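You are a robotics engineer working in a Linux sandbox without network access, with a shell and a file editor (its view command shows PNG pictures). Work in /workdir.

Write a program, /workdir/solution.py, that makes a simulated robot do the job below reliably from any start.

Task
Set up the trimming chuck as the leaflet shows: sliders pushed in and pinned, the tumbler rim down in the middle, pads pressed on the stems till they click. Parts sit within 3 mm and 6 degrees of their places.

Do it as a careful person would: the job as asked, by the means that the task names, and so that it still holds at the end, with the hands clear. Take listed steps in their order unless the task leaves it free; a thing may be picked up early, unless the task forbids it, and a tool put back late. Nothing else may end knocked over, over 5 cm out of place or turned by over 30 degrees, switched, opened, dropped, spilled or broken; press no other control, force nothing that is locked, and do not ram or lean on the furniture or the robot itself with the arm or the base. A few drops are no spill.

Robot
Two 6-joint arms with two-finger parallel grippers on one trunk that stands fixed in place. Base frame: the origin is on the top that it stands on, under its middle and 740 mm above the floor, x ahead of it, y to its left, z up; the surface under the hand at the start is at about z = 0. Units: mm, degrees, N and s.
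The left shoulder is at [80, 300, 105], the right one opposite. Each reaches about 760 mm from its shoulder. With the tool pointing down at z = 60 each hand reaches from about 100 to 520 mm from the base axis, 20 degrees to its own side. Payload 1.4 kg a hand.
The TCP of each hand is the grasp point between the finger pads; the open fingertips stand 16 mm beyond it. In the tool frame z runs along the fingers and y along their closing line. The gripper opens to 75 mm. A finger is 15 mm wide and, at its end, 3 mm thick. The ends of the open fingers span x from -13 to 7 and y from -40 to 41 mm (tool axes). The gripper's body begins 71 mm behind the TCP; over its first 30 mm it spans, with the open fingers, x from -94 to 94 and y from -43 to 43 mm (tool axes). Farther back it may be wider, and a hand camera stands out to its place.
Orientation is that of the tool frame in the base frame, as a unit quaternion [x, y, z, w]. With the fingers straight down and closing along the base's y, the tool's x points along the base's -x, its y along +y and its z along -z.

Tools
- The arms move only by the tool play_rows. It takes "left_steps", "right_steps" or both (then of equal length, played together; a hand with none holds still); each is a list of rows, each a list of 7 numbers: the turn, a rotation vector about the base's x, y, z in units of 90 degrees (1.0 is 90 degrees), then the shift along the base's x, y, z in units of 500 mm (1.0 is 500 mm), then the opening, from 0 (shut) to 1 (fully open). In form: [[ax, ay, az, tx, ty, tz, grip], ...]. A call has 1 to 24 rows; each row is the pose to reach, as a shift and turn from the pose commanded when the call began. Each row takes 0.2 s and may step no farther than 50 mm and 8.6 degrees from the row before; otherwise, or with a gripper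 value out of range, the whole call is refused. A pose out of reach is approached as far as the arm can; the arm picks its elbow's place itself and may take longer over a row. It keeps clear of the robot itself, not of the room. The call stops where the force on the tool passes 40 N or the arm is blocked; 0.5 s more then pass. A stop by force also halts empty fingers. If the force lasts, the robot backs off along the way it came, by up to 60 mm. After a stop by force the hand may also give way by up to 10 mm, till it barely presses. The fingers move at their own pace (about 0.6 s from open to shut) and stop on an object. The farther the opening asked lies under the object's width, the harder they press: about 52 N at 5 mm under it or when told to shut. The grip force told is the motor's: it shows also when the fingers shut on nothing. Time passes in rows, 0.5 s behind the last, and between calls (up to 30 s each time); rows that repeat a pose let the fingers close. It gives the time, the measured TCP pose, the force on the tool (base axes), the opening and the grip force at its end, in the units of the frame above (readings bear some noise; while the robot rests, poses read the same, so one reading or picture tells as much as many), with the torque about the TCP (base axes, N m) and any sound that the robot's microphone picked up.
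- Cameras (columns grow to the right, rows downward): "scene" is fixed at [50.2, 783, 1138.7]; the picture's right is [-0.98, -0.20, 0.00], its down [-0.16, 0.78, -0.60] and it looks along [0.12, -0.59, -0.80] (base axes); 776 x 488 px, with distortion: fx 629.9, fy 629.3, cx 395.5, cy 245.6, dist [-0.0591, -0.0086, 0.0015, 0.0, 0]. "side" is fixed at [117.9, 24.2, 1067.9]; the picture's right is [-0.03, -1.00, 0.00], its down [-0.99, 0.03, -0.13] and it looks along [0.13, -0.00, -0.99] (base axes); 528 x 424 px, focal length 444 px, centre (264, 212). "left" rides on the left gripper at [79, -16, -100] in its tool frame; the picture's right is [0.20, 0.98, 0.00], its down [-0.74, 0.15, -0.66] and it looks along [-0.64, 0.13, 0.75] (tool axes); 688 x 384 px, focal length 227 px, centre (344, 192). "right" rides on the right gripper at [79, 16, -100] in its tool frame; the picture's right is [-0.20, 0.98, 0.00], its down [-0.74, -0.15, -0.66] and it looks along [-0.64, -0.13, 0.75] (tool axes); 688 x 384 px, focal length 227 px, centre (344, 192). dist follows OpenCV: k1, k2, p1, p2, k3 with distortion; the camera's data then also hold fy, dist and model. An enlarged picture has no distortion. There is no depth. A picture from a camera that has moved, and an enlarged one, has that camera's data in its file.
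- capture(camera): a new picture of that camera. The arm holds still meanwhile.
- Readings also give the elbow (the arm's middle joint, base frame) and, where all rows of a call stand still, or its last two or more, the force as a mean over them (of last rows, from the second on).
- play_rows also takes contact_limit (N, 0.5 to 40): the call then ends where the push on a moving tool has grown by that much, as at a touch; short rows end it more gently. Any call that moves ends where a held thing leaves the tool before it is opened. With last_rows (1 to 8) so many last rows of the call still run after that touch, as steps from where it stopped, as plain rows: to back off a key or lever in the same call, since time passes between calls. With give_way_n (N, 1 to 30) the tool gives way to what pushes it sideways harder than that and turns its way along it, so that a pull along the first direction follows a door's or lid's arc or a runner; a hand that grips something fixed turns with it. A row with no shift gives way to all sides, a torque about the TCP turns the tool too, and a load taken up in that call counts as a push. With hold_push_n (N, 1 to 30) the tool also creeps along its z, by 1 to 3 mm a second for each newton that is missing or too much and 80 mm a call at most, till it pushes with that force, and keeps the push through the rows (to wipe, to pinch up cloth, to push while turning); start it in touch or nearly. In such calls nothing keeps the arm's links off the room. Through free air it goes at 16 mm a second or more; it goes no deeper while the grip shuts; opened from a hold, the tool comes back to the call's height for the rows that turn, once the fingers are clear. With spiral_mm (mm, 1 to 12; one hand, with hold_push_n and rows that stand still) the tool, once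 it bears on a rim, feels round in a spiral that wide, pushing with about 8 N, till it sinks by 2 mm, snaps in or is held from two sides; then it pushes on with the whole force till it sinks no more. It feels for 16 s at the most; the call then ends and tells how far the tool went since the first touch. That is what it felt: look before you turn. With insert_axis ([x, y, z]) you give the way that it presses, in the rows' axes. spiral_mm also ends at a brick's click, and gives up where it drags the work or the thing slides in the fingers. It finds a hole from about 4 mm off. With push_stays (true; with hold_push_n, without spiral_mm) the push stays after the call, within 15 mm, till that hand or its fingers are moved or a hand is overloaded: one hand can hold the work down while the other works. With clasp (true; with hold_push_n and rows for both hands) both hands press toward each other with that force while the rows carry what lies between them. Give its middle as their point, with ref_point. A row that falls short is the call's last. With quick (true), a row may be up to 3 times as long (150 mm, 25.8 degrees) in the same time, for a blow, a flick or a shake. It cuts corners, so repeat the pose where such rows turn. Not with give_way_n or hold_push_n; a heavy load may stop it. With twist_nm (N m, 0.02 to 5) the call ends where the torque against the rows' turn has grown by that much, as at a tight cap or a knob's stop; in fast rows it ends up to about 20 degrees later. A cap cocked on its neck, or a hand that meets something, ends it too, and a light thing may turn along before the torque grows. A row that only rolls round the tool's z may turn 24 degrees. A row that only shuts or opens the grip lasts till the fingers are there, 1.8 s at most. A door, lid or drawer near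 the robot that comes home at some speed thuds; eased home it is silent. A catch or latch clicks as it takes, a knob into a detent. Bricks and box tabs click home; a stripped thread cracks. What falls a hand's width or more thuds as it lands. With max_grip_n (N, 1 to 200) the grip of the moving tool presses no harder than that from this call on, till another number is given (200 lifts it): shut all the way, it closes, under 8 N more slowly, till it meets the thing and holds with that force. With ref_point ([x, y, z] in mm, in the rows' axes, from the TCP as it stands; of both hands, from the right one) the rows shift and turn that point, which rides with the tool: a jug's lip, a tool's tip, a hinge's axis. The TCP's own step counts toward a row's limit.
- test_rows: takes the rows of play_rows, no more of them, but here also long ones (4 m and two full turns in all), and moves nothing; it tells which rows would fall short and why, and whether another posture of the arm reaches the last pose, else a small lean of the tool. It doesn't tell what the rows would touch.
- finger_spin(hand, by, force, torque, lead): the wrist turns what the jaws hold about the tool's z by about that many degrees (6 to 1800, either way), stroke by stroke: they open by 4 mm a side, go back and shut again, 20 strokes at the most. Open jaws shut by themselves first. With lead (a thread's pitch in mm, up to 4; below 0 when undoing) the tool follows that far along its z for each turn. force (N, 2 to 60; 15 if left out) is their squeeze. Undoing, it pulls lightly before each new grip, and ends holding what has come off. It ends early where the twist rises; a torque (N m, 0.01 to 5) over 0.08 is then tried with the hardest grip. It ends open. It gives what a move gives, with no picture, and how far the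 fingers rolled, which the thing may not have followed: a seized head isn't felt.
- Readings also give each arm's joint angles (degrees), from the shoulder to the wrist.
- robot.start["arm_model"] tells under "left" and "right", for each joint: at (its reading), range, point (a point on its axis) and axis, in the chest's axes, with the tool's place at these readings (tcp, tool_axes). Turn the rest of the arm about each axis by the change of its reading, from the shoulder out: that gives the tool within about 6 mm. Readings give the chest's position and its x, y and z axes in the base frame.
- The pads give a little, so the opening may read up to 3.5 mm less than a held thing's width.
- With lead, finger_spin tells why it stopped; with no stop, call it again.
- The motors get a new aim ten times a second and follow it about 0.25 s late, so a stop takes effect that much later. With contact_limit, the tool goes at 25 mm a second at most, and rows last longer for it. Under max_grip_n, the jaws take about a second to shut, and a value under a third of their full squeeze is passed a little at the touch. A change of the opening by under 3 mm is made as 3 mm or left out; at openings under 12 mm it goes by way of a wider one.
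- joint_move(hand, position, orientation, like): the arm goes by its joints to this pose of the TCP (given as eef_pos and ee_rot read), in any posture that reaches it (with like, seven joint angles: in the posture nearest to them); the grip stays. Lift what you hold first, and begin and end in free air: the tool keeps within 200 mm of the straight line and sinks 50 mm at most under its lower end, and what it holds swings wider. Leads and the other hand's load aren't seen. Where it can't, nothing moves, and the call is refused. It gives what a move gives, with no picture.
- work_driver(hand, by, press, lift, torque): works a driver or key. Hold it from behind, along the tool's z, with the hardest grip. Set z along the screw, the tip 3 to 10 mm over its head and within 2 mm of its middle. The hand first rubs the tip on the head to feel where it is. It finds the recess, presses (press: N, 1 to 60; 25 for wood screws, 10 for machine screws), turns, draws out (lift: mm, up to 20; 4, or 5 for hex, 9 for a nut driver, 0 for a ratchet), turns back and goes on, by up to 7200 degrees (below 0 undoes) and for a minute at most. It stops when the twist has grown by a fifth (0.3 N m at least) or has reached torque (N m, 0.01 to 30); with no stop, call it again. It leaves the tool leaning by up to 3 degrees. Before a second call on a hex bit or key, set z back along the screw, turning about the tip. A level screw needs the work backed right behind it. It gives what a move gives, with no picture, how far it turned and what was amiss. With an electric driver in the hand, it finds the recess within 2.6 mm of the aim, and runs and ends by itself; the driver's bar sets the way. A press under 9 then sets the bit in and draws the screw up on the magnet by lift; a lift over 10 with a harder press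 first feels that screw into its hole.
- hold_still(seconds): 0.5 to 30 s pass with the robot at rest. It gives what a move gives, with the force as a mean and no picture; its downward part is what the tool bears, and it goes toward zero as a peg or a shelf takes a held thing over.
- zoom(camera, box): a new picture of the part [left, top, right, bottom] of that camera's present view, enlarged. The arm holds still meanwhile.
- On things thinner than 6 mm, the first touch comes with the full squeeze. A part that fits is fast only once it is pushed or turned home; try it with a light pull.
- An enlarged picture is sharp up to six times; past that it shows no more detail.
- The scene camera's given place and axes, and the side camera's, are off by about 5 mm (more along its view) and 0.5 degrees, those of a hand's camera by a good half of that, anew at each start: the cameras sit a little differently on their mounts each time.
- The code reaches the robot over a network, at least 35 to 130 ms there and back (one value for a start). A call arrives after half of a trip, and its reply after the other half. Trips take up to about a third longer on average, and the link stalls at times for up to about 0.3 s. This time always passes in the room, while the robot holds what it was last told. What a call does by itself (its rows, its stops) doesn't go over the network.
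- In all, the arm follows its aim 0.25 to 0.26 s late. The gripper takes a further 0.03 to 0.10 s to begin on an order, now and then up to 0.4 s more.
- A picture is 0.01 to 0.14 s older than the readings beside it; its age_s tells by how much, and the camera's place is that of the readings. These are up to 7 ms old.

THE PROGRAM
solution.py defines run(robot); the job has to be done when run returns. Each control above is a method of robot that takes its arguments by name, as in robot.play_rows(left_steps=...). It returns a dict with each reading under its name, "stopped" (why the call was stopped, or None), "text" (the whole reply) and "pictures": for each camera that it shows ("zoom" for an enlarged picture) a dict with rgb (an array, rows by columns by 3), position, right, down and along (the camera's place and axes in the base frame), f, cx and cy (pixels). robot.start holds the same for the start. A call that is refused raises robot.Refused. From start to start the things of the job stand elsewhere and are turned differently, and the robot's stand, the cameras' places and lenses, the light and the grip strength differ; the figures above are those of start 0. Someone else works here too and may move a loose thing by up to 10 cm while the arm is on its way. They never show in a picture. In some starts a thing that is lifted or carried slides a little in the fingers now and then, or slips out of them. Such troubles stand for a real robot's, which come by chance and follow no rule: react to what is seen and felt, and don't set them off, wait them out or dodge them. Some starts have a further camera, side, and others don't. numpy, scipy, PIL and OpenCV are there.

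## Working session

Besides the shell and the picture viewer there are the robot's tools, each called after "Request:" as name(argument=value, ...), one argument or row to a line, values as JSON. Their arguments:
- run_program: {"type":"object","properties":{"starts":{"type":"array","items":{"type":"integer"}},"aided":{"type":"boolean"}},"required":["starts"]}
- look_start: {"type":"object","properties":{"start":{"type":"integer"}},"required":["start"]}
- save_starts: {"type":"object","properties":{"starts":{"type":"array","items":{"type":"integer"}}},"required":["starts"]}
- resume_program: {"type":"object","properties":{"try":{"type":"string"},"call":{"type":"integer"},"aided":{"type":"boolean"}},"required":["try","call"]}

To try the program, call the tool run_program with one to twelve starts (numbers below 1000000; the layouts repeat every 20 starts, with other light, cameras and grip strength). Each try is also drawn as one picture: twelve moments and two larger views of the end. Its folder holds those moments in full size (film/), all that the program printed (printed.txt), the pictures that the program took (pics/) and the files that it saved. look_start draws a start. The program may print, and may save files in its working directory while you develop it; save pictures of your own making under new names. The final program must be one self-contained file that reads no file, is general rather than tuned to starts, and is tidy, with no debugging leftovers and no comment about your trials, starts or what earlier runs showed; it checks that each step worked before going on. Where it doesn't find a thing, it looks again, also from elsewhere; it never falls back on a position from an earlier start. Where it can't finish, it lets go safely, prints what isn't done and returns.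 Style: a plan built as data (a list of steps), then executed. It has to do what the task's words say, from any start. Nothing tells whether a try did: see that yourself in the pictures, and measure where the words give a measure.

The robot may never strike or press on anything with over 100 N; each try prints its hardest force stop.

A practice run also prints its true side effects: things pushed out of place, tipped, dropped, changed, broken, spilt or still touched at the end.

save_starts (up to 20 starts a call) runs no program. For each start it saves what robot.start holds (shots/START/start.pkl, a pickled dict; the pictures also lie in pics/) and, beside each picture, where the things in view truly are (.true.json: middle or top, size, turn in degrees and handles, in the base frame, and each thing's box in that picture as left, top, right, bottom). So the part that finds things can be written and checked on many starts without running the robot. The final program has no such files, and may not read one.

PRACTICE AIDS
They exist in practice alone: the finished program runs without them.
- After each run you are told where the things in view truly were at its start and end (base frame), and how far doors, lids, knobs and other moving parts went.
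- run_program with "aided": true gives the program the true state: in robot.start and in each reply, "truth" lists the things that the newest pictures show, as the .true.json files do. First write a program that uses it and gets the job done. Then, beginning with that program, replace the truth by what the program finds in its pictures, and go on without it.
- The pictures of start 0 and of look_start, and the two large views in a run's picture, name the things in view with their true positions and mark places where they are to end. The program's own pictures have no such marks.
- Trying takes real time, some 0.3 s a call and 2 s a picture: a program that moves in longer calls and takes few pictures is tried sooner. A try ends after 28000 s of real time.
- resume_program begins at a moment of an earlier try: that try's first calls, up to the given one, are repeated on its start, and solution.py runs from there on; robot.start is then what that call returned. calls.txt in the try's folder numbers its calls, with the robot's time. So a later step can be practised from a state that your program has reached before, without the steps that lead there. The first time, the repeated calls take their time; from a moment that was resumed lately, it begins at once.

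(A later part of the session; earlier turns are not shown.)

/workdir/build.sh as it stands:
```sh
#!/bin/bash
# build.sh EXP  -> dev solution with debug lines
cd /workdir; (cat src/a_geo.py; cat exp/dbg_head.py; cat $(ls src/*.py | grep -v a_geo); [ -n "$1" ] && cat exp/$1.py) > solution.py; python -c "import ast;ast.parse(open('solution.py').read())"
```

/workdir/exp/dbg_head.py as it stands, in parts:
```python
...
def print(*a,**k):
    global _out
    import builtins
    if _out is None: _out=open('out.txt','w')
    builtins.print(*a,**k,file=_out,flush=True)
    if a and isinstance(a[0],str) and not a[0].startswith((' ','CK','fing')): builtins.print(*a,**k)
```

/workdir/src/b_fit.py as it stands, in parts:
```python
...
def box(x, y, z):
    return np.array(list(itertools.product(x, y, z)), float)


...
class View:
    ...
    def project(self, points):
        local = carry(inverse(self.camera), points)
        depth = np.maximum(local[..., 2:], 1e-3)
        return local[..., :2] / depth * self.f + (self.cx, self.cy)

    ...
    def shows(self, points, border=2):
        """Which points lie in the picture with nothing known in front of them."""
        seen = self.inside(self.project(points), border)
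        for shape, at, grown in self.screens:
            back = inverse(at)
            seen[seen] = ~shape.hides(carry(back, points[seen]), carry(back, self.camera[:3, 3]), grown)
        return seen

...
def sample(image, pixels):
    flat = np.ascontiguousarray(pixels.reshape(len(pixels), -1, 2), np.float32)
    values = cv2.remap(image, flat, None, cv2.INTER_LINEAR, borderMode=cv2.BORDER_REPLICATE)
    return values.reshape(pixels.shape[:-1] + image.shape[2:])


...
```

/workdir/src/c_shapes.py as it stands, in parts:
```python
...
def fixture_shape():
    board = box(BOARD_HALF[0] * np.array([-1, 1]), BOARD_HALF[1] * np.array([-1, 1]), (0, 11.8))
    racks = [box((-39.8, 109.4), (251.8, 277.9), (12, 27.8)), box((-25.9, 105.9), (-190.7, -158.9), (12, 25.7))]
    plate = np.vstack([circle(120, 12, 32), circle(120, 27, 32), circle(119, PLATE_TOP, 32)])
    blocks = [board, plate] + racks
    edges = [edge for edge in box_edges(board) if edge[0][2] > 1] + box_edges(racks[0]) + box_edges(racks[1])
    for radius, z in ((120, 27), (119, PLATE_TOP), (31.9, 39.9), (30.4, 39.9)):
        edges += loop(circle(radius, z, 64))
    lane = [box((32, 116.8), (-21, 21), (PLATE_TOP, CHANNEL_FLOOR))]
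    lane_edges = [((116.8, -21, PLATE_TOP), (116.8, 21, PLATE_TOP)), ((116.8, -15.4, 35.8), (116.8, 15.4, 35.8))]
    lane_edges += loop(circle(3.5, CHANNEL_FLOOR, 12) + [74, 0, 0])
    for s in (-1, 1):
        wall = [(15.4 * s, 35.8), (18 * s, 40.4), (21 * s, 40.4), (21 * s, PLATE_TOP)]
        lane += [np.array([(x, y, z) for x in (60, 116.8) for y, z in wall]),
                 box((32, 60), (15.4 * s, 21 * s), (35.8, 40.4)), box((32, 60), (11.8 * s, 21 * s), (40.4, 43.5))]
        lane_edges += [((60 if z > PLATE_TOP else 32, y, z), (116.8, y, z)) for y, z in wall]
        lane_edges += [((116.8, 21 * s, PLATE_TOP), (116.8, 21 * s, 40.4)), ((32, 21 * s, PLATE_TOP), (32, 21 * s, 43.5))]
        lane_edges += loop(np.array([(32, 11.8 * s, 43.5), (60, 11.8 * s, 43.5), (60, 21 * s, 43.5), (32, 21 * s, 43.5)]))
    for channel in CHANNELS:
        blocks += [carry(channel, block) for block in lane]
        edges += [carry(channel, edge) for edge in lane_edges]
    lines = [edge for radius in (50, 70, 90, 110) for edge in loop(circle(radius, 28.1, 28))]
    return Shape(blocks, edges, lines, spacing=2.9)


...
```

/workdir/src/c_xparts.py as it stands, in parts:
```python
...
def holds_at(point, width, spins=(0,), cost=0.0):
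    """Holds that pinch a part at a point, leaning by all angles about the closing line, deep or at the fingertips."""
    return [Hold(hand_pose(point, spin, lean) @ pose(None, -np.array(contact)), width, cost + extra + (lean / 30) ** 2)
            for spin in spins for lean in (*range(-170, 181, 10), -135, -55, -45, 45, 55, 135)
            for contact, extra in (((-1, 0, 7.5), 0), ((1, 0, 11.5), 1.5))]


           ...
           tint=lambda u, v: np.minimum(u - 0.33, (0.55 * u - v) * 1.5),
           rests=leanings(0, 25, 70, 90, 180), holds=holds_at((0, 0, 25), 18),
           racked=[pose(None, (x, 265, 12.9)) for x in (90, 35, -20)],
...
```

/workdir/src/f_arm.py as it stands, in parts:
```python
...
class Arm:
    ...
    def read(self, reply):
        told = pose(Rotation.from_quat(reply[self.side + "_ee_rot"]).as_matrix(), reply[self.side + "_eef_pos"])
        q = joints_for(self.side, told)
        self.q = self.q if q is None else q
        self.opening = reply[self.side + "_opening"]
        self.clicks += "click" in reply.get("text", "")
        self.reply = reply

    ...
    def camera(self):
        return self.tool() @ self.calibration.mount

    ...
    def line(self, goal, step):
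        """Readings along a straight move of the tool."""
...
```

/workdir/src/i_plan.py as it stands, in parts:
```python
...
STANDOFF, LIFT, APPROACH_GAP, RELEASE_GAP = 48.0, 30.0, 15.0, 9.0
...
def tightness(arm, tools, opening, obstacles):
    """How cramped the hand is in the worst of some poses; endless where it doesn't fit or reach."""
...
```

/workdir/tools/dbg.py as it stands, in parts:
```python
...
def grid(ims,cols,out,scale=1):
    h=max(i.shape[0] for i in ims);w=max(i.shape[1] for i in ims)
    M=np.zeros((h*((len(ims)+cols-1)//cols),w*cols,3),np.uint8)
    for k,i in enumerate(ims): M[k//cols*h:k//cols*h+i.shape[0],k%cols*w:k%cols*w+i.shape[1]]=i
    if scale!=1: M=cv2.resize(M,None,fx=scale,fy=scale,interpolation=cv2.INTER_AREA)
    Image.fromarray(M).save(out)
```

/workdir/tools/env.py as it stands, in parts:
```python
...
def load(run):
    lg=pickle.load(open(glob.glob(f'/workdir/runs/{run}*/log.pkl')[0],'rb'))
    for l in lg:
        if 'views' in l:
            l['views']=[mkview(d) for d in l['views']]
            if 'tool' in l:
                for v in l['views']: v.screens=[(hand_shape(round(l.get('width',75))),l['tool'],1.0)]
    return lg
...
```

```bash
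cd /workdir; cat src/i_plan.py src/j_work.py exp/e10.py exp/dbg_head.py; cat tools/env.py tools/cv.py
```

```text
# ---------------------------------------------------------------- choosing a grasp

STANDOFF, LIFT, APPROACH_GAP, RELEASE_GAP = 48.0, 30.0, 15.0, 9.0


def drawn_back(tool, mm):
    return shifted(tool, -mm * tool[:3, 2])


def motion(kind, at, goal):
    """The motion that takes a part from one pose to another, with no needless turn of a round part about its axis."""
    if not kind.round:
        return goal @ inverse(at)
    rotation = onto(at[:3, 2], goal[:3, 2])
    return pose(rotation, goal[:3, 3] - rotation @ at[:3, 3])


def strain(arm, tool):
    """How awkward a pose is for an arm; endless where it can't take it."""
    q = arm.joints(tool, 3) if tool[2, 2] < -0.3 else None
    if q is None:
        return math.inf
    return 5 / slack(arm.side, q) + 3 * (1 + tool[2, 2]) + abs(q[5]) / 3 + abs(q[4]) / 2 + 4 * max(0, -q[2] - 0.6)


def tightness(arm, tools, opening, obstacles):
    """How cramped the hand is in the worst of some poses; endless where it doesn't fit or reach."""
    path, room = [arm.joints(tool, 2) for tool in tools], 6.0
    if any(q is None for q in path):
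        return math.inf
    for q in path:
        room = obstacles.hand_room(arm, q, opening, enough=room)
        if room < 0:
            return math.inf
    return 5 / (room + 1)


class Choice:
    """Tool poses to choose from, each with what it costs; their room is checked only when it matters."""

    def __init__(self, arm, options, check):
        ranked = [(cost + strain(arm, tool), tool, goal) for cost, tool, goal in options]
        self.ranked = sorted((option for option in ranked if option[0] < math.inf), key=lambda option: option[0])
        self.bound = self.ranked[0][0] if self.ranked else math.inf
        self.check = check

    def best(self):
        best = (math.inf, None, None)
        for cost, tool, goal in self.ranked:
            if cost + 1 < best[0]:
                best = min(best, (cost + self.check(tool, goal), tool, goal), key=lambda option: option[0])
        return best


class Goal:
    """Where a part is to be put down, the points that lead there, and how unwelcome that place is."""

    def __init__(self, at, way, seat=None, cost=0.0):
        self.at, self.way, self.seat, self.cost = at, way, seat, cost


def seat_goal(kind, seat):
    at = kind.seats[seat]
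    return Goal(at, kind.way @ at[:3, :3].T, seat)


def ways_to_take(arm, part, hold, obstacles):
    def check(tool, _):
        tools = [drawn_back(tool, mm) for mm in (0, 12, 28, STANDOFF)] + [shifted(tool, LIFT * Z)]
        return tightness(arm, tools, hold.width + APPROACH_GAP, obstacles)

    return Choice(arm, [(0, part.at @ spin @ hold.tool, None) for spin in part.kind.spins], check)


def ways_to_put(arm, kind, hold, goals, obstacles):
    def check(tool, goal):
        tools = [tool, *(shifted(tool, point) for point in (*goal.way[:-1], goal.way[1:].mean(0) + 10 * Z))]
        return tightness(arm, tools + [drawn_back(tool, 15), drawn_back(tool, 35)], hold.width + RELEASE_GAP, obstacles)

    return Choice(arm, [(goal.cost, goal.at @ spin @ hold.tool, goal) for goal in goals for spin in kind.spins], check)


class Grasp:
    def __init__(self, cost, arm, part, hold, tool, goal):
        self.cost, self.arm, self.part, self.hold, self.tool, self.goal = cost, arm, part, hold, tool, goal


def choose_grasp(cell, parts, goals, dislike):
    """The handiest way to take one of these parts so that the same hold puts it at one of the goals, or None."""
    kind, best = parts[0].kind, None
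    obstacles = {part: cell.obstacles(part) for part in parts}
    anywhere = cell.obstacles(*[part for part in parts if len(parts) == 1])
    options = []
    for hold in sorted(kind.holds, key=lambda hold: hold.cost) + [None]:
        if hold is None or len(options) >= 40:
            for bound, extra, arm, part, held, take, put in sorted(options, key=lambda option: option[0]):
                if (best is None or bound + 2 < best.cost) and put.best[0] < math.inf:
                    cost = extra + take.best[0] + put.best[0]
                    if cost < (best.cost if best else math.inf):
                        best = Grasp(cost, arm, part, held, take.best[1], put.best[2])
            options = []
        if hold is None or best and hold.cost + 3 > best.cost:
            continue
        for arm in cell.arms:
            takes = [(part, ways_to_take(arm, part, hold, obstacles[part])) for part in parts]
            takes = [(part, take) for part, take in takes if take.ranked]
            put = takes and ways_to_put(arm, kind, hold, goals, anywhere)
            for part, take in takes if put and put.ranked else ():
                extra = hold.cost + dislike(arm, part, hold)
                options.append((extra + take.bound + put.bound, extra, arm, part, hold, take, put))
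    return best


def assign(cell, parts, goals, dislike):
    """The handiest grasp out of the best way to share these parts out among these goals, or None."""
    grasps = {(part, goal): choose_grasp(cell, [part], [goal], dislike) for part in parts for goal in goals}
    count = min(len(parts), len(goals))
    sharings = [[grasps[pair] for pair in zip(some, order)] for some in itertools.combinations(parts, count)
                for order in itertools.permutations(goals, count)]
    best = min(sharings, key=lambda sharing: sum(grasp.cost if grasp else 25 for grasp in sharing))
    return min(filter(None, best), key=lambda grasp: grasp.cost, default=None)


# ---------------------------------------------------------------- taking parts and setting them down

PINCH = np.array([0, 0, 9.0])


def pinched(kind, hold, seen):
    """A part's pose in the tool frame once the fingers have centred and squared it."""
    meant = inverse(hold.tool)
    change = motion(kind, meant, seen)
    step = np.r_[turn_vector(change) * Y, (carry(change, PINCH) - PINCH) * [1, 0, 1]]
    return moved(meant, step, PINCH)


class Fitter(Cell):
    """The cell's handiwork."""

    def take(self, grasp):
        """Picks a part up. Gives False, with nothing touched, where a close look calls for a new plan."""
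        arm, part, kind, hold, tool = grasp.arm, grasp.part, grasp.part.kind, grasp.hold, grasp.tool
        arm.grip = min(FULL_OPENING, hold.width + APPROACH_GAP)
        self.travel(arm, arm.joints(drawn_back(tool, STANDOFF), 0))
        for lowered in (False, True):
            planned = part.at
            there = self.study(arm, part) and not differ(kind, planned, part.at, 8, 10)
            tool = motion(kind, planned, part.at) @ tool
            if not there or tightness(arm, [tool, drawn_back(tool, 15)], arm.grip - 3, self.obstacles(part)) == math.inf:
                if lowered:
                    arm.glide(drawn_back(arm.tool(), STANDOFF))
                return False
            if not lowered:
                arm.glide(drawn_back(tool, 24), rest=0)
                arm.sag = 0.5 * (arm.meant - arm.q)
                arm.glide(tool, 4)
        if np.linalg.norm(carry(arm.tool(), PINCH) - carry(tool, PINCH)) > 1.8:
            arm.settle(tool, carry(tool, PINCH), 1.2)
        in_hand = pinched(kind, hold, inverse(arm.tool()) @ part.at)
        arm.set_grip(0, max_grip_n=kind.squeeze)
        print('   closed',arm.opening,arm.reply[arm.side+'_grip_force'],(in_hand@hold.tool)[:3,3])  #DBG
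        if not -5 < arm.opening - hold.width < 3:
            arm.set_grip(hold.width + APPROACH_GAP)
            arm.glide(drawn_back(arm.tool(), STANDOFF))
            raise Setback(f"the fingers didn't close on the {kind.name}")
        arm.load, part.holder, part.in_hand, part.width, part.seat = part, arm, in_hand, hold.width, None
        arm.glide(shifted(arm.tool(), LIFT * Z), 6, 0)
        return True

    def regard(self, arm, *points):
        """Looks at the held part, and at some points beside it, to learn just how it sits in the fingers."""
        part, kind = arm.load, arm.load.kind
        wide, close = self.look(arm, np.vstack([part.corners(), *points]))
        tool, views = arm.tool(), [self.screened(close, part)]
        pivot, expected = carry(tool, PINCH), part.place()
        fit = refit(kind, expected, views, belief((0.3, 2, 0.3), (1, 0.15, 0.7), tool[:3, :3]), 2, pivot)
        if fit.support < 0.7:
            prior = belief((0.5, 8, 0.5), (3, 0.3, 3), tool[:3, :3])
            slid = [moved(expected, np.r_[tool[:3, 1] * math.radians(degrees), tool[:3, :3] @ (x, 0, z)], pivot)
                    for degrees in (0, -15, 15) for x, z in ((0, 0), (-5, 0), (5, 0), (0, 6), (0, 12))]
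            fits = [fit] + [refit(kind, at, views, prior, 3, pivot) for at in slid]
            fit = max(fits, key=lambda fit: fit.support * fit.count ** 0.3)
        ch=inverse(tool)@motion(kind,expected,fit.at)@tool; print('   regard %.2f'%fit.support,fit.count,carry(ch,PINCH)-PINCH,np.degrees(turn_vector(ch)),'trim',LOG[-1]['views'][0].camera[:3,3]-LOG[-1]['guess'][:3,3])  #DBG
        LOG[-1]['fitted']=[(kind.name,fit.at)]  #DBG
        if fit.support > 0.45:
            part.in_hand = inverse(tool) @ fit.at
        self.notice(wide)
        return close

    def tool_for(self, arm, at):
        """The tool's pose at which its load has this pose."""
        return motion(arm.load.kind, arm.load.place(), at) @ arm.tool()

    def bring(self, arm, goals):
        """Carries the load to a little above one of the goals, and gives that goal."""
        part = arm.load
        for _ in range(4):
            hold = Hold(inverse(part.in_hand), part.width, 0)
            _, tool, goal = ways_to_put(arm, part.kind, hold, goals, self.obstacles()).best
            if goal is None:
                return None
            self.travel(arm, arm.joints(shifted(tool, goal.way[0]), 0))
            self.regard(arm)
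            distance, degrees = apart(tool, self.tool_for(arm, goal.at))
            if distance < 6 and degrees < 6:
                break
        return goal

    def insert(self, arm, goal):
        """Lowers the load from above a goal into it; tells whether it went in."""
        part, kind = arm.load, arm.load.kind
        for miss in MISSES:
            landing = shifted(goal.at, goal.way[1] + miss)
            above, mouth = shifted(landing, (kind.depth + 7) * Z), shifted(landing, (kind.depth + 2.5) * Z)
            if part.place()[2, 3] > above[2, 3] + 20:
                arm.glide(self.tool_for(arm, shifted(above, 8 * Z)), 7, 0)
            arm.approach(self.tool_for(arm, above), above[:3, 3], 0.8)
            self.regard(arm, mouth[:3, 3] - 6 * Z)
            arm.settle(self.tool_for(arm, mouth), mouth[:3, 3], 0.7)
            tool = self.tool_for(arm, landing)
            arm.glide(tool, 1.8)
            print('     slid',arm.tool()[:3,3]-tool[:3,3])  #DBG
            if arm.press(tool, part.in_hand[:3, 3], -min(kind.push, 5) * Z) < kind.depth - 2.5:
                return True
            arm.relax()
            arm.glide(shifted(arm.tool(), 8 * Z), 3, 0)
        return False

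    def drive(self, arm, goal):
        """Pushes the load, which is on its way into a seat, home."""
        part, kind = arm.load, arm.load.kind
        along = -unit(goal.way[-2])
        bearing = -2.5 * Z * (along[2] > -0.5)
        tool = shifted(arm.tool(), along * (along @ (goal.at - part.place())[:3, 3]))
        if bearing.any():
            arm.relax()
            arm.follow(arm.line(tool, 3), lead=arm.lead_for(bearing, part.middle()))
        short = math.inf
        for _ in range(3):
            before, short = short, arm.press(tool, PINCH, kind.push * along, bearing)
            if short < 0 or before - short < 0.7:
                break
        arm.relax()

    def let_go(self, arm):
        part = arm.load
        part.at = part.place()
        arm.set_grip(part.width + RELEASE_GAP)
        arm.load, part.holder, part.views = None, None, []
        arm.glide(drawn_back(arm.tool(), 35), 7)
        return part

    def inspect(self, arm, part, seat):
        """Looks closely at a part that should be in a seat."""
        kind, at = part.kind, part.kind.seats[seat]
        wide, close = self.look(arm, carry(at, kind.shape.corners * 1.3))
        guess = motion(kind, part.at, at) @ part.at
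        fit = refit(kind, guess, [self.screened(close, part)], belief(2, 2), 3)
        print('   inspect %.2f'%fit.support,fit.count,(inverse(at)@fit.at)[:3,3],'%.1f'%offset(kind,at,fit.at)[1],'felt',(inverse(at)@part.at)[:3,3])  #DBG
        LOG[-1]['fitted']=[(kind.name,fit.at)]  #DBG
        part.at, part.seat = fit.at, seat


MISSES = np.array([(0, 0, 0), (0, 0, 0), (1.2, 0, 0), (-0.6, 1, 0), (-0.6, -1, 0)])
def run(robot):
    try: main(Spy(robot))
    finally: dump_log()
def main(robot):
    cell=restore(robot)
    if cell is None:
        cell=Fitter(robot); cell.get_bearings(); cell.search(KINDS); cell.wary=False
        checkpoint(cell,'found')
    for kind in KINDS:
        for tries in range(6):
            goals=[seat_goal(kind,j) for j in range(len(kind.seats)) if not cell.seated(kind,j)]
            if not goals: break
            g=assign(cell,cell.loose(kind),goals,lambda *a:0)
            print(' take',kind.name,g.arm.side,g.goal.seat,g.cost)
            if not cell.take(g): continue
            goal=cell.bring(g.arm,[g.goal]); ok=cell.insert(g.arm,goal); cell.drive(g.arm,goal); cell.regard(g.arm); print('   held at',(inverse(goal.at)@g.part.place())[:3,3]); part=cell.let_go(g.arm); cell.inspect(g.arm,part,goal.seat)
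            checkpoint(cell,kind.name+str(goal.seat))
import pickle,time,sys,os
np.set_printoptions(precision=2,suppress=True,linewidth=200)
LOG=[]
CALLS=[]
class Spy:
    def __init__(s,r): s.r=r; s.start=r.start; s.Refused=r.Refused; s.n=0
    def __getattr__(s,name):
        f=getattr(s.r,name)
        def g(**k):
            s.n+=1
            r=f(**k); CALLS.append((s.n,name,{a:b for a,b in k.items() if 'steps' not in a},{a:b for a,b in r.items() if a!='pictures'})); return r
        return g
def dump_log():
    out=[]
    for l in LOG:
        l=dict(l)
        if 'views' in l: l['views']=[dict(jpg=cv2.imencode('.png',v.rgb)[1],f=v.f,cx=v.cx,cy=v.cy,camera=v.camera,cast=v.cast) for v in l['views']]
        if 'fit' in l: l['fit']=vars(l['fit'])
        if 'reply' in l: l['reply']={k:v for k,v in l['reply'].items() if k!='pictures'}
        out.append(l)
    pickle.dump(out,open('log.pkl','wb')); pickle.dump(CALLS,open('calls.pkl','wb'))
class Pk(pickle.Pickler):
    def persistent_id(s,o):
        if isinstance(o,Spy): return 'robot'
        if isinstance(o,Kind): return 'K'+o.name
        if isinstance(o,Shape):
            for k in KINDS:
                if o is k.shape: return 'S'+k.name
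        if isinstance(o,dict) and ('smooth' in o or 'shades' in o): return 'layers'
        if isinstance(o,dict) and 'time_s' in o: return 'reply'
    def reducer_override(s,o):
        if type(o).__module__=='<run_path>' and not isinstance(o,type): return (dict,(),) if False else NotImplemented
        return NotImplemented
def checkpoint(cell,name):
    import types; m=types.ModuleType('<run_path>'); m.__dict__.update(globals()); sys.modules[Cell.__module__]=m
    Pk(open('ck_%s.pkl'%name,'wb')).dump(cell); print('CK',name,cell.robot.n,'t=%.0f cpu=%.0f'%(max(a.reply['time_s'] for a in cell.arms),time.process_time()))
def restore(robot):
    f='/workdir/resume.txt'
    if robot.start['time_s']<1: return None
    import types; m=types.ModuleType('<run_path>'); m.__dict__.update(globals()); sys.modules[Cell.__module__]=m
    class Up(pickle.Unpickler):
        def persistent_load(s,p):
            if p=='robot': return robot
            if p=='layers': return {}
            if p=='reply': return robot.start
            k=[k for k in KINDS if k.name==p[1:]][0]; return k if p[0]=='K' else k.shape
    path,n=open(f).read().split(); robot.n=int(n)
    return Up(open('/workdir/'+path,'rb')).load()
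_out=None
def print(*a,**k):
    global _out
    import builtins
    if _out is None: _out=open('out.txt','w')
    builtins.print(*a,**k,file=_out,flush=True)
    if a and isinstance(a[0],str) and not a[0].startswith((' ','CK','fing')): builtins.print(*a,**k)
import glob,time,json,sys,os
LOG=[]
for f in sorted(glob.glob('/workdir/src/*.py')): exec(compile(open(f).read(),f,'exec'))
exec(open('/workdir/tools/dbg.py').read())
def rd(r,s): return pose(Rotation.from_quat(r[s+'_ee_rot']).as_matrix(),r[s+'_eef_pos'])
def mkview(d):
    v=View.__new__(View); v.rgb=cv2.imdecode(d['jpg'],1); v.f,v.cx,v.cy,v.camera=d['f'],d['cx'],d['cy'],d['camera']
    v.height,v.width=v.rgb.shape[:2]; v.screens=[]; v.layers={}; v.cast=d.get('cast',np.zeros(2)); return v
def load(run):
    lg=pickle.load(open(glob.glob(f'/workdir/runs/{run}*/log.pkl')[0],'rb'))
    for l in lg:
        if 'views' in l:
            l['views']=[mkview(d) for d in l['views']]
            if 'tool' in l:
                for v in l['views']: v.screens=[(hand_shape(round(l.get('width',75))),l['tool'],1.0)]
    return lg
def loadck(path):
    import types; m=types.ModuleType('<run_path>'); m.__dict__.update(globals()); sys.modules['<run_path>']=m
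    class FR: n=0
    class Up(pickle.Unpickler):
        def persistent_load(s,p):
            if p=='robot': return FR()
            if p in('layers','reply'): return {}
            k=[k for k in KINDS if k.name==p[1:]][0]; return k if p[0]=='K' else k.shape
    return Up(open(glob.glob('/workdir/runs/%s*/ck_%s.pkl'%path)[0],'rb')).load()
# cv.py RUN first last [scale] : close views with fitted outlines (by look index); w = wide
exec(open('tools/env.py').read())
lg=[l for l in load(sys.argv[1]) if 'views' in l]; K={k.name:k for k in KINDS}
idx=eval('np.r_[%s]'%sys.argv[2]); wide='w' in sys.argv[3:]; plain='p' in sys.argv[3:]; ims=[]
for i in idx:
    if i>=len(lg): break
    l=lg[i]; v=l['views'][0 if wide else -1]
    items=[(K[n].shape,at) for n,at in l.get('fitted',[])]+([(K[n].shape,at) for n,at,*_ in l['parts']] if wide else [])
    if 'f' in sys.argv[3:]: items.append((FIXTURE,HERE))
    im=overlay(v,[] if plain else items,label='%d #%d %s reg %.2f'%(i,l['n'],l['side'][0],l['fit']['support']),gain=1.3)
    ims.append(cv2.resize(im,(688,384),interpolation=cv2.INTER_AREA))
print(len(lg),v.rgb.shape); grid(ims,3 if len(ims)>4 else 2,'v/a.png',.8 if len(ims)>4 else 1)
```

```bash
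cd /workdir; tail -30 runs/017_start1/out.txt; tail -12 runs/017_start1/calls.txt; ls runs/017_start1 runs/017_start1/film; python - <<'E'
import pickle
c=pickle.load(open('runs/017_start1/calls.pkl','rb'))
for n,name,k,r in c[-8:]:
    print(n,name,k,{a:b for a,b in r.items() if a in('time_s','left_opening','left_grip_force','left_eef_pos','left_ft_force','stopped')})
print(c[-3][3].get('text'))
E
python tools/cv.py 017 "-3:0" f
```

```text
     press 5.0 N short -1.6 [-0.72 -0.27 -1.58] [-2.1, 0.9, 2.7] 0
     press 8.0 N short -4.6 [-4.57 -0.64  1.06] [5.0, -0.2, 0.7] 0
   regard 0.88 278 [ 0.04 -0.03 -0.  ] [-0.09  0.11  0.24] trim [0.84 1.6  0.4 ]
   held at [-0.2  -0.07 -0.18]
   inspect 0.94 437 [-0.09 -0.25 -0.75] 0.4 felt [-0.2  -0.07 -0.18]
CK slider0 95 t=146 cpu=17
 take slider left 1 3.627093990885255
   study slider [  5.35 174.45  24.87] tilt 0 merit 0.91 first 0.91
   study slider [  5.3  174.39  25.23] tilt 0 merit 0.92 first 0.92
     approach [-0.26 -1.23  0.05] [ 0.59 -0.79  2.6  -3.02 -1.18 -1.8 ]
     approach [-0.58 -1.06 -0.8 ] [ 0.59 -0.79  2.6  -3.02 -1.18 -1.8 ]
   closed 22.9 60.4 [ 1.09  0.   -0.8 ]
   regard 0.96 405 [ 1.08 -0.03 -0.58] [-0.15  0.26 -0.03] trim [ 0.71  0.95 -0.66]
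     approach [-0.27  0.17 -0.5 ] [ 0.52 -0.82  2.87 -3.28 -1.18 -1.72]
   regard 0.94 397 [ 0.03 -0.03 -0.04] [-0.01 -0.02 -0.02] trim [-0.74 -0.82 -0.31]
   id tumbler new [ 25. 579.  43.] tilt 177 merit 0.20 views 1
     approach [-0.56  0.84 -0.72] [ 0.52 -0.79  2.84 -3.28 -1.18 -1.72]
     approach [ 0.6  -0.56  0.16] [ 0.52 -0.79  2.84 -3.28 -1.18 -1.72]
     slid [ 0.67 -0.16 -0.99]
     press 5.0 N short -1.4 [ 0.65 -0.47 -1.43] [1.5, -0.8, 5.5] 0
     press 8.0 N short -2.5 [ 0.79 -2.47  1.05] [-3.3, 4.2, 0.7] 0
   regard 0.86 311 [ 0.03  0.03 -0.06] [-0.04  0.02  0.06] trim [0.18 0.59 0.28]
   held at [-0.18 -0.71 -0.51]
   inspect 0.87 430 [-0.24 -0.44 -0.88] 0.6 felt [-0.18 -0.71 -0.51]
CK slider1 127 t=195 cpu=18
 take pin left 0 4.4307380381399275
   study pin [-20.4  264.77  29.04] tilt 0 merit 0.90 first 0.90
   study pin [-19.91 264.85  28.98] tilt 0 merit 0.91 first 0.91
   id tumbler new [ 11. 561.  44.] tilt 178 merit 0.16 views 1
   closed 25.5 59.8 [-0.51  0.   -0.11]
126 195.2 s capture
127 195.3 s zoom
128 201.6 s play_rows
129 201.8 s capture
130 201.9 s zoom
131 203.3 s play_rows
132 205.5 s play_rows
133 205.7 s capture
134 205.8 s zoom
135 207.6 s play_rows
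136 209.0 s play_rows
137 210.8 s play_rows
runs/017_start1:
calls.pkl
calls.txt
ck_found.pkl
ck_slider0.pkl
ck_slider1.pkl
ck_slider2.pkl
film
film.png
log.pkl
out.txt
pics
printed.txt
solution.py

runs/017_start1/film:
00_0s.png
01_13s.png
02_36s.png
03_57s.png
04_72s.png
05_86s.png
06_105s.png
07_120s.png
08_137s.png
09_157s.png
10_189s.png
11_211s.png
130 zoom {'camera': 'left', 'box': [256, 82, 427, 178]} {'stopped': None}
131 play_rows {} {'stopped': None, 'time_s': 203.3, 'left_eef_pos': [326.8, 315.5, 65.9], 'left_ft_force': [-0.2, 0.5, 2.4], 'left_opening': 32.8, 'left_grip_force': 0.0}
132 play_rows {} {'stopped': None, 'time_s': 205.5, 'left_eef_pos': [331.8, 315.5, 42.7], 'left_ft_force': [-0.3, 0.4, 1.4], 'left_opening': 32.8, 'left_grip_force': 0.0}
133 capture {'camera': 'left'} {'stopped': None}
134 zoom {'camera': 'left', 'box': [240, 105, 451, 222]} {'stopped': None}
135 play_rows {'max_grip_n': 200} {'stopped': None, 'time_s': 207.6, 'left_eef_pos': [331.8, 315.3, 42.2], 'left_ft_force': [1.6, 1.0, 3.4], 'left_opening': 25.5, 'left_grip_force': 59.8}
136 play_rows {} {'stopped': None, 'time_s': 209.0, 'left_eef_pos': [331.7, 315.4, 42.2], 'left_ft_force': [-0.3, 0.4, 1.0], 'left_opening': 32.6, 'left_grip_force': 0.1}
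137 play_rows {} {'stopped': None, 'time_s': 210.8, 'left_eef_pos': [324.9, 315.1, 90.5], 'left_ft_force': [-0.3, 0.7, -1.5], 'left_opening': 32.6, 'left_grip_force': 0.1}
time_s: 207.6
left_eef_pos: [331.8, 315.3, 42.2]
left_ee_rot: [-0.017, 0.998, 0.021, 0.064]
left_ft_force: [1.6, 1.0, 3.4]
left_mean force: [1.74, 0.54, 3.02]
left_wrist_torque: [-0.04, 0.1, -0.01]
left_opening: 25.5
left_grip_force: 59.8
left_joint angles: [-1.8, 5.7, 0.0, 116.9, 50.0, 92.3, 0.0]
left_elbow: [106.1, 301.1, 368.0]
right_eef_pos: [257.0, -415.8, 179.9]
right_ee_rot: [0.253, 0.941, -0.057, 0.219]
right_ft_force: [0.3, 0.4, 1.4]
right_mean force: [0.41, 0.04, 0.14]
right_wrist_torque: [-0.01, 0.01, -0.03]
right_opening: 75.0
right_grip_force: 0.1
right_joint angles: [-30.7, -22.5, 0.0, 111.0, 65.4, 89.6, -0.5]
right_elbow: [-10.1, -258.9, 349.2]
left joints allow a turn about the tool's z of: [120.0, -120.0]
chest position: [0.0, -0.1, 104.9]
chest axes: [[1.0, 0.0, 0.0], [0.0, 1.0, 0.0], [0.0, 0.0, 1.0]]
29 (384, 688, 3)
```

View /workdir/v/a.png

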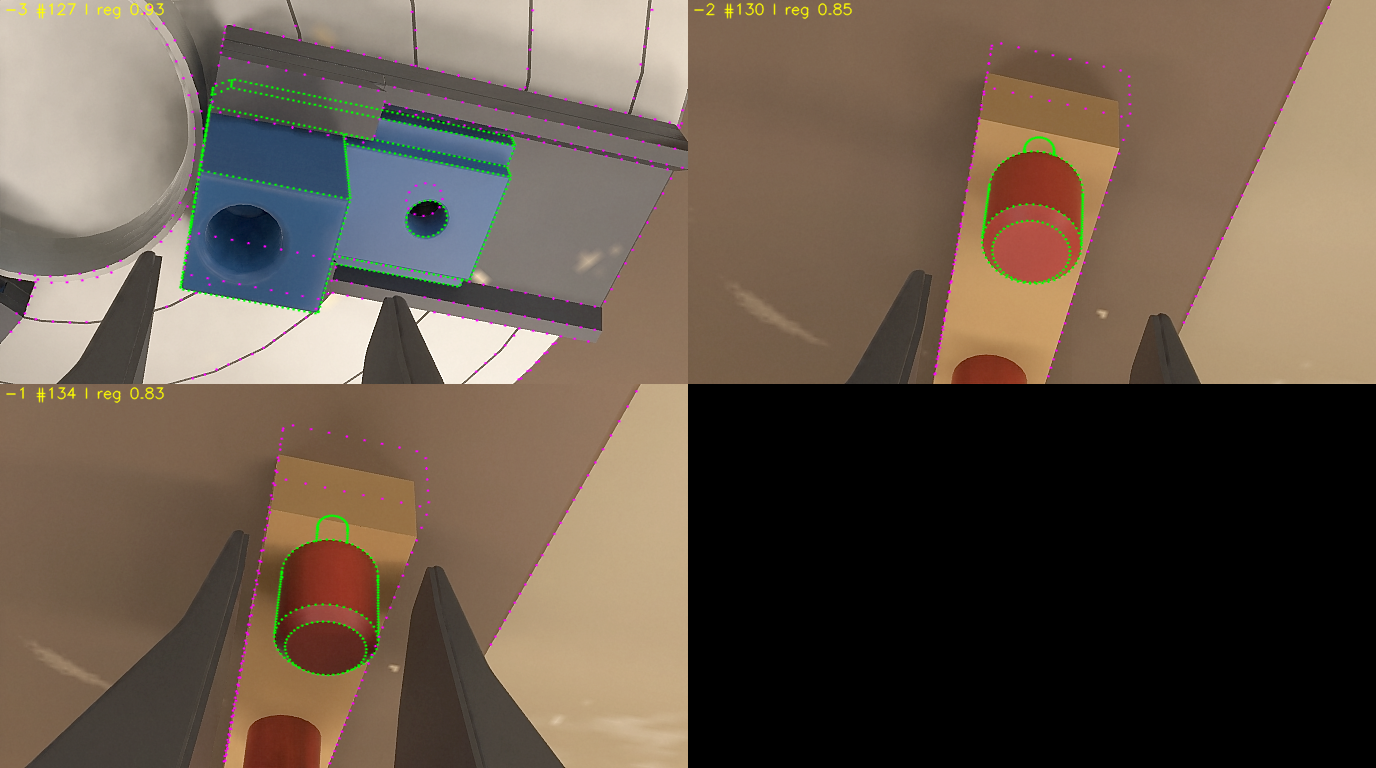

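View /workdir/start0/pics/000_scene.png

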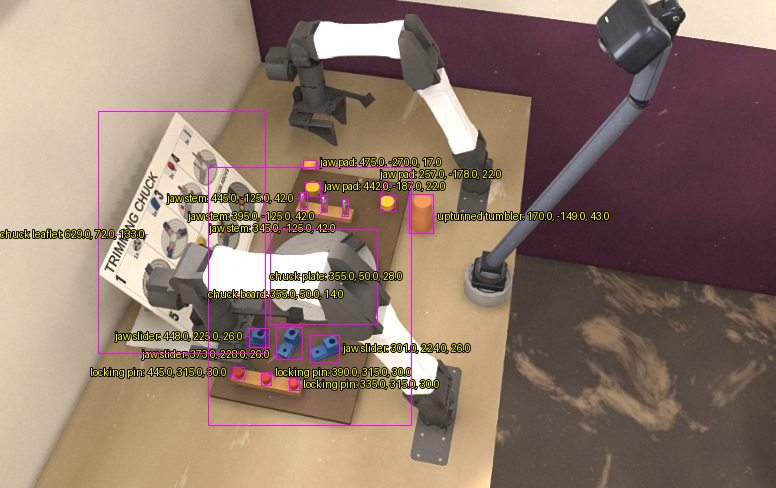

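```bash
cd /workdir; cat tools/rect.py | head -40; cat tools/dbg.py; ls runs
```

```text
exec(open('tools/env.py').read())
def rect(v,at,z,cx,cy,half,px=20,gain=1.6,axes='xy'):
    g=np.arange(-half,half,1/px); xx,yy=np.meshgrid(g+cx,g+cy); P=np.dstack([xx,yy,np.full_like(xx,z)] if axes=='xy' else [xx,np.full_like(xx,z),yy[::-1]])
    im=sample(v.rgb,v.project(carry(at,P))); im=(255*(im/255.)**(1/gain)).astype(np.uint8)
    for k in range(-int(half),int(half)+1):
        u=int((k+half)*px); L=14 if k%5==0 else 5; c=int(half*px)
        cv2.line(im,(u,c-L),(u,c+L),(255,255,0),1); cv2.line(im,(c-L,u),(c+L,u),(255,255,0),1)
    return im
if __name__=='__main__':
    lg=[l for l in load('015') if 'views' in l]
    grid([rect(lg[i]['views'][1],lg[i]['fitted'][0][1],z,cx,0,11) for i,z,cx in((12,28,-17),(16,28,-17),(17,26.5,-17),(17,7.8,15))],4,'v/a.png')
import pickle
from PIL import Image
np.set_printoptions(precision=2,suppress=True,linewidth=200)
def overlay(view,items,scale=1,gain=1.0,label=None):
    im=np.clip((view.rgb/255.)**(1/gain)*255,0,255).astype(np.uint8)
    im=cv2.resize(im,None,fx=scale,fy=scale,interpolation=cv2.INTER_CUBIC)
    for k,(shape,at) in enumerate(items):
        p,_,_=seen_outline(shape,at,view)
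        for u in (view.project(carry(at,p))+0.5)*scale-0.5:
            cv2.circle(im,(int(round(u[0]*16)),int(round(u[1]*16))),10,[(0,255,0),(255,0,255),(0,255,255)][k%3],-1,cv2.LINE_AA,4)
    if label: cv2.putText(im,label,(4,14),0,0.5,(255,255,0),1,cv2.LINE_AA)
    return im
def grid(ims,cols,out,scale=1):
    h=max(i.shape[0] for i in ims);w=max(i.shape[1] for i in ims)
    M=np.zeros((h*((len(ims)+cols-1)//cols),w*cols,3),np.uint8)
    for k,i in enumerate(ims): M[k//cols*h:k//cols*h+i.shape[0],k%cols*w:k%cols*w+i.shape[1]]=i
    if scale!=1: M=cv2.resize(M,None,fx=scale,fy=scale,interpolation=cv2.INTER_AREA)
    Image.fromarray(M).save(out)
002_start0
003_start0
004_start0
005_start0
006_start0
007_start0
008_start1
008_start11
008_start7
009_start20
009_start23
010_start12
010_start17
010_start19
010_start6
010_start7
010_start9
011_start0
011_start1
012_start0
013_start3
014_start24
014_start3
015_start1
016_start1
017_start1
```

```bash
cd /workdir; cat > tools/t3.py <<'E'
exec(open('tools/env.py').read())
def rect2(v,z,x0,x1,y0,y1,px=4):
    xx,yy=np.meshgrid(np.arange(x0,x1,1/px),np.arange(y0,y1,1/px)); P=np.dstack([xx,yy,np.full_like(xx,z)])
    im=sample(v.rgb,v.project(P)); im=(255*(im/255.)**(1/1.4)).astype(np.uint8)
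    for x in range(int(x0),int(x1),10): cv2.line(im,(int((x-x0)*px),0),(int((x-x0)*px),14 if x%50==0 else 6),(255,255,0),1)
    return im
ims=[]
for run in ['010_start12','010_start17','010_start6','010_start9','013','017','012']:
    try: lg=[l for l in load(run) if 'views' in l]
    except Exception as e: print(run,e); continue
    row=[]
    for (y,z,x0,x1) in ((265,28,-50,120),(-175,26,-50,120)):
        ends=np.array([[x0,y,z],[x1,y,z]],float)
        c=[l for l in lg if l['views'][0].shows(ends,5).all()]
        if not c: row.append(np.zeros((160,680,3),np.uint8)); continue
        l=min(c,key=lambda l:np.linalg.norm(l['views'][0].camera[:3,3]-ends.mean(0)))
        im=rect2(l['views'][0],z,x0,x1,y-20,y+20); cv2.putText(im,run,(4,150),0,.5,(255,255,0),1)
        for x in ((-39.8,109.4) if y>0 else (-25.9,105.9)): cv2.line(im,(int((x-x0)*4),60),(int((x-x0)*4),100),(0,255,0),1)
        row.append(im)
    ims+=row
grid(ims,2,'v/a.png')
E
python tools/t3.py
```

```text
(no output)
```

View /workdir/v/a.png

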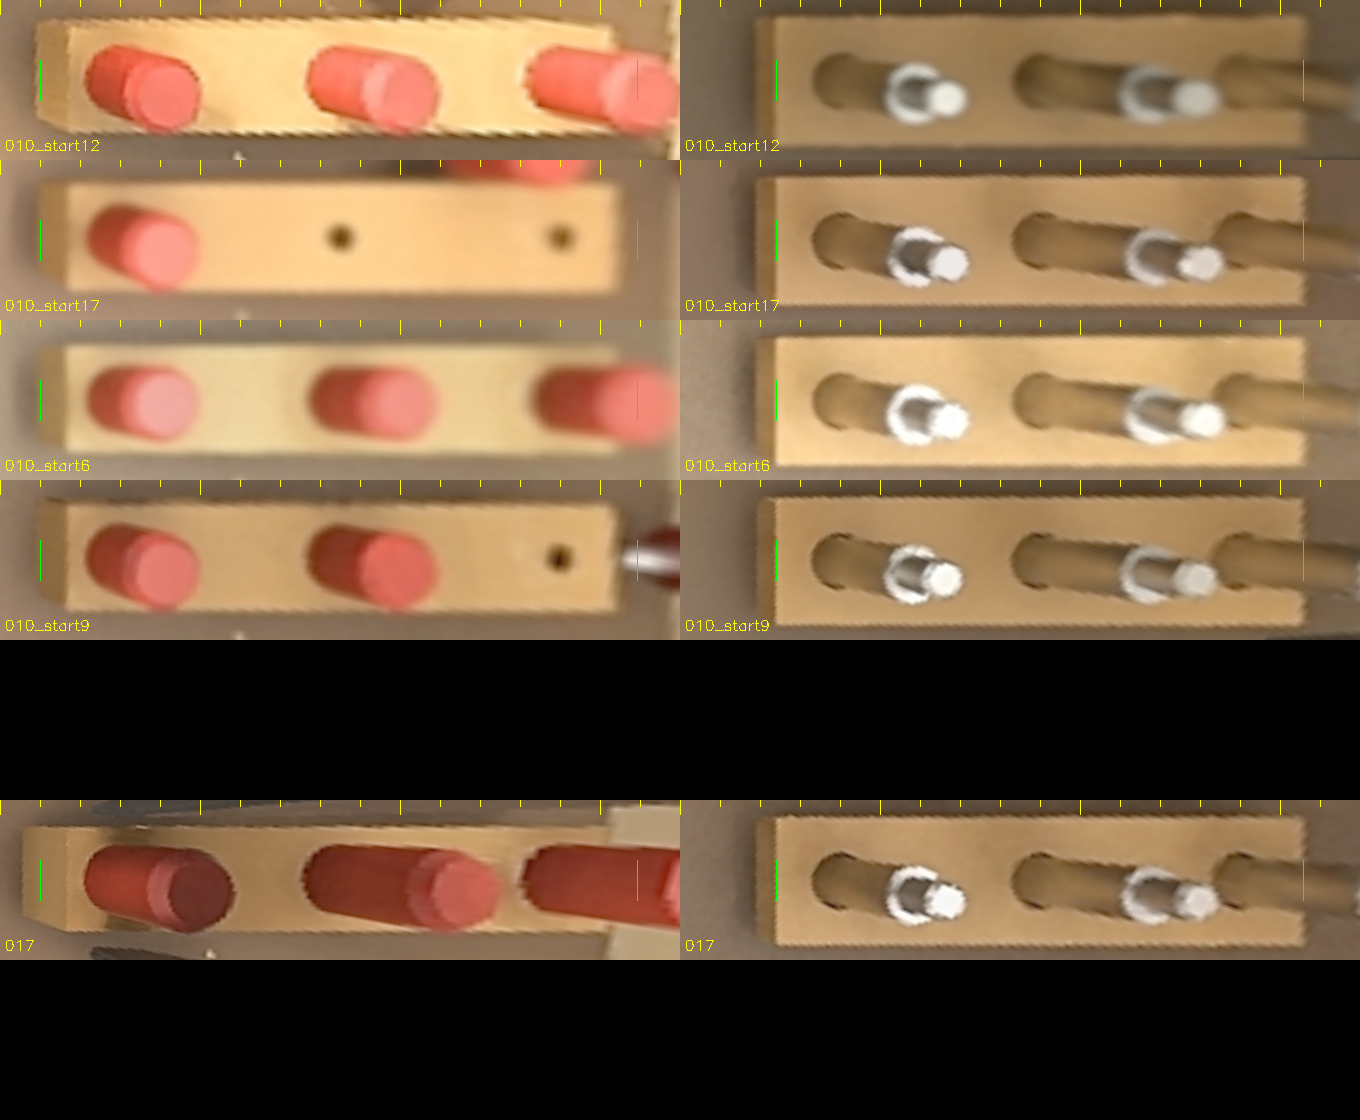

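```bash
cd /workdir; python - <<'E'
import re
def sub(f,a,b):
    s=open(f).read(); assert s.count(a)==1,(f,a,s.count(a)); open(f,'w').write(s.replace(a,b))
sub('src/c_shapes.py','box((-39.8, 109.4), (251.8, 277.9), (12, 27.8)), box((-25.9, 105.9), (-190.7, -158.9), (12, 25.7))','box((-33, 103), (252, 278), (12, 27.8)), box((-26, 106), (-191, -159), (12, 25.8))')
sub('src/c_xparts.py','holds_at((0, 0, 25), 18)','holds_at((0, 0, 27.5), 18)')
sub('src/i_plan.py','''        return tightness(arm, tools, hold.width + APPROACH_GAP, obstacles)
''','''        return max(tightness(arm, tools, hold.width + APPROACH_GAP, obstacles), tightness(arm, tools[:1], hold.width, obstacles))
''')
E
cat > tools/sub.py <<'E'
def sub(f,a,b):
    f='/workdir/'+f; s=open(f).read(); assert s.count(a)==1,(f,a[:60],s.count(a)); open(f,'w').write(s.replace(a,b))
E
./build.sh e10; echo "runs/017_start1/ck_slider1.pkl 127" > resume.txt
```

```text
(no output)
```

Request:
resume_program(
  try="017_start1",
  call=127,
)

```text
start 1: the program crashed; ended at 525 s after 227 calls; force stops 0; side effects: none; picture: runs/018_start1/film.png
truly, at the start (base frame, mm): jaw slider middle [488.0, 234.0, 26.0], turned -165.0 degrees; locking pin middle [445.0, 315.0, 30.0], turned -90.0 degrees; jaw stem middle [445.0, -125.0, 42.0], turned -90.0 degrees; jaw slider middle [360.0, 225.0, 26.0], turned 0.0 degrees; locking pin middle [390.0, 315.0, 30.0], turned -90.0 degrees; jaw stem middle [395.0, -125.0, 42.0], turned -90.0 degrees; jaw slider middle [244.0, 226.0, 26.0], turned 11.0 degrees; locking pin middle [335.0, 315.0, 30.0], turned -90.0 degrees; jaw stem middle [345.0, -125.0, 42.0], turned -90.0 degrees; upturned tumbler middle [175.0, -100.0, 43.0], turned 138.0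 degrees; jaw pad middle [478.0, -255.0, 22.0], turned -180.0 degrees; jaw pad middle [315.0, -259.0, 22.0], turned -73.0 degrees; jaw pad middle [314.0, -205.0, 22.0], turned 90.0 degrees; chuck plate middle [355.0, 50.0, 28.0], turned -90.0 degrees; chuck board middle [355.0, 50.0, 14.0], turned -90.0 degrees; chuck leaflet middle [637.0, 82.0, 133.0], turned -91.0 degrees
truly, at the end (base frame, mm): jaw slider middle [326.0, -1.0, 50.0], turned -120.0 degrees; locking pin middle [429.0, 50.0, 46.0], turned -90.0 degrees; jaw stem middle [395.0, 50.0, 74.0], turned -77.0 degrees; jaw slider middle [325.0, 101.0, 50.0], turned 120.0 degrees; locking pin middle [318.0, 115.0, 46.0], turned -153.0 degrees; jaw stem middle [334.0, 86.0, 74.0], turned -60.0 degrees; jaw slider middle [414.0, 50.0, 50.0], turned 0.0 degrees; locking pin middle [318.0, -14.0, 46.0], turned 165.0 degrees; jaw stem middle [335.0, 15.0, 74.0], turned -66.0 degrees; upturned tumbler middle [355.0, 50.0, 71.0], turned 153.0 degrees; jaw pad middle [478.0, -255.0, 22.0], turned -180.0 degrees; jaw pad middle [335.0, 15.0, 102.0], turned -17.0 degrees; jaw pad middle [314.0, -205.0, 22.0], turned 90.0 degrees; orange t-shirt middle [364.0, 632.0, 32.0], its own corners (two of the hem, then the upper outer ends) [[359.0, 711.0, 1.0], [369.0, 639.0, 1.0], [266.0, 582.0, 1.0], [441.0, 687.0, 1.0]], the middle of its top edge [342.0, 548.0, 5.0], 21% lying open; chuck plate middle [355.0, 50.0, 28.0], turned -90.0 degrees; chuck board middle [355.0, 50.0, 14.0], turned -90.0 degrees
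Traceback (most recent call last):
  File "solution.py", line 1807, in run
    try: main(Spy(robot))
         ~~~~^^^^^^^^^^^^
  File "solution.py", line 1820, in main
    if not cell.take(g): continue
           ~~~~~~~~~^^^
  File "solution.py", line 1685, in take
    self.travel(arm, arm.joints(drawn_back(tool, STANDOFF), 0))
    ~~~~~~~~~~~^^^^^^^^^^^^^^^^^^^^^^^^^^^^^^^^^^^^^^^^^^^^^^^^
  File "solution.py", line 1322, in travel
    self.swing(arm, goal, rest)
    ~~~~~~~~~~^^^^^^^^^^^^^^^^^
  File "solution.py", line 1333, in swing
    arm.follow(path, rest)
    ~~~~~~~~~~^^^^^^^^^^^^
  File "solution.py", line 1148, in follow
    self.play(aims + aims[-1:] * rest)
    ~~~~~~~~~^^^^^^^^^^^^^^^^^^^^^^^^^
  File "solution.py", line 1133, in play
    self.read(self.robot.play_rows(**{self.side + "_steps": np.array(steps).tolist()}, **options))
              ~~~~~~~~~~~~~~~~~~~~^^^^^^^^^^^^^^^^^^^^^^^^^^^^^^^^^^^^^^^^^^^^^^^^^^^^^^^^^^^^^^^
  File "solution.py", line 149, in g
    r=f(**k); CALLS.append((s.n,name,{a:b for a,b in k.items() if 'steps' not in a},{a:b for a,b in r.items() if a!='pictures'})); return r
Refused: row 15 steps farther than a row can; nothing moved
```

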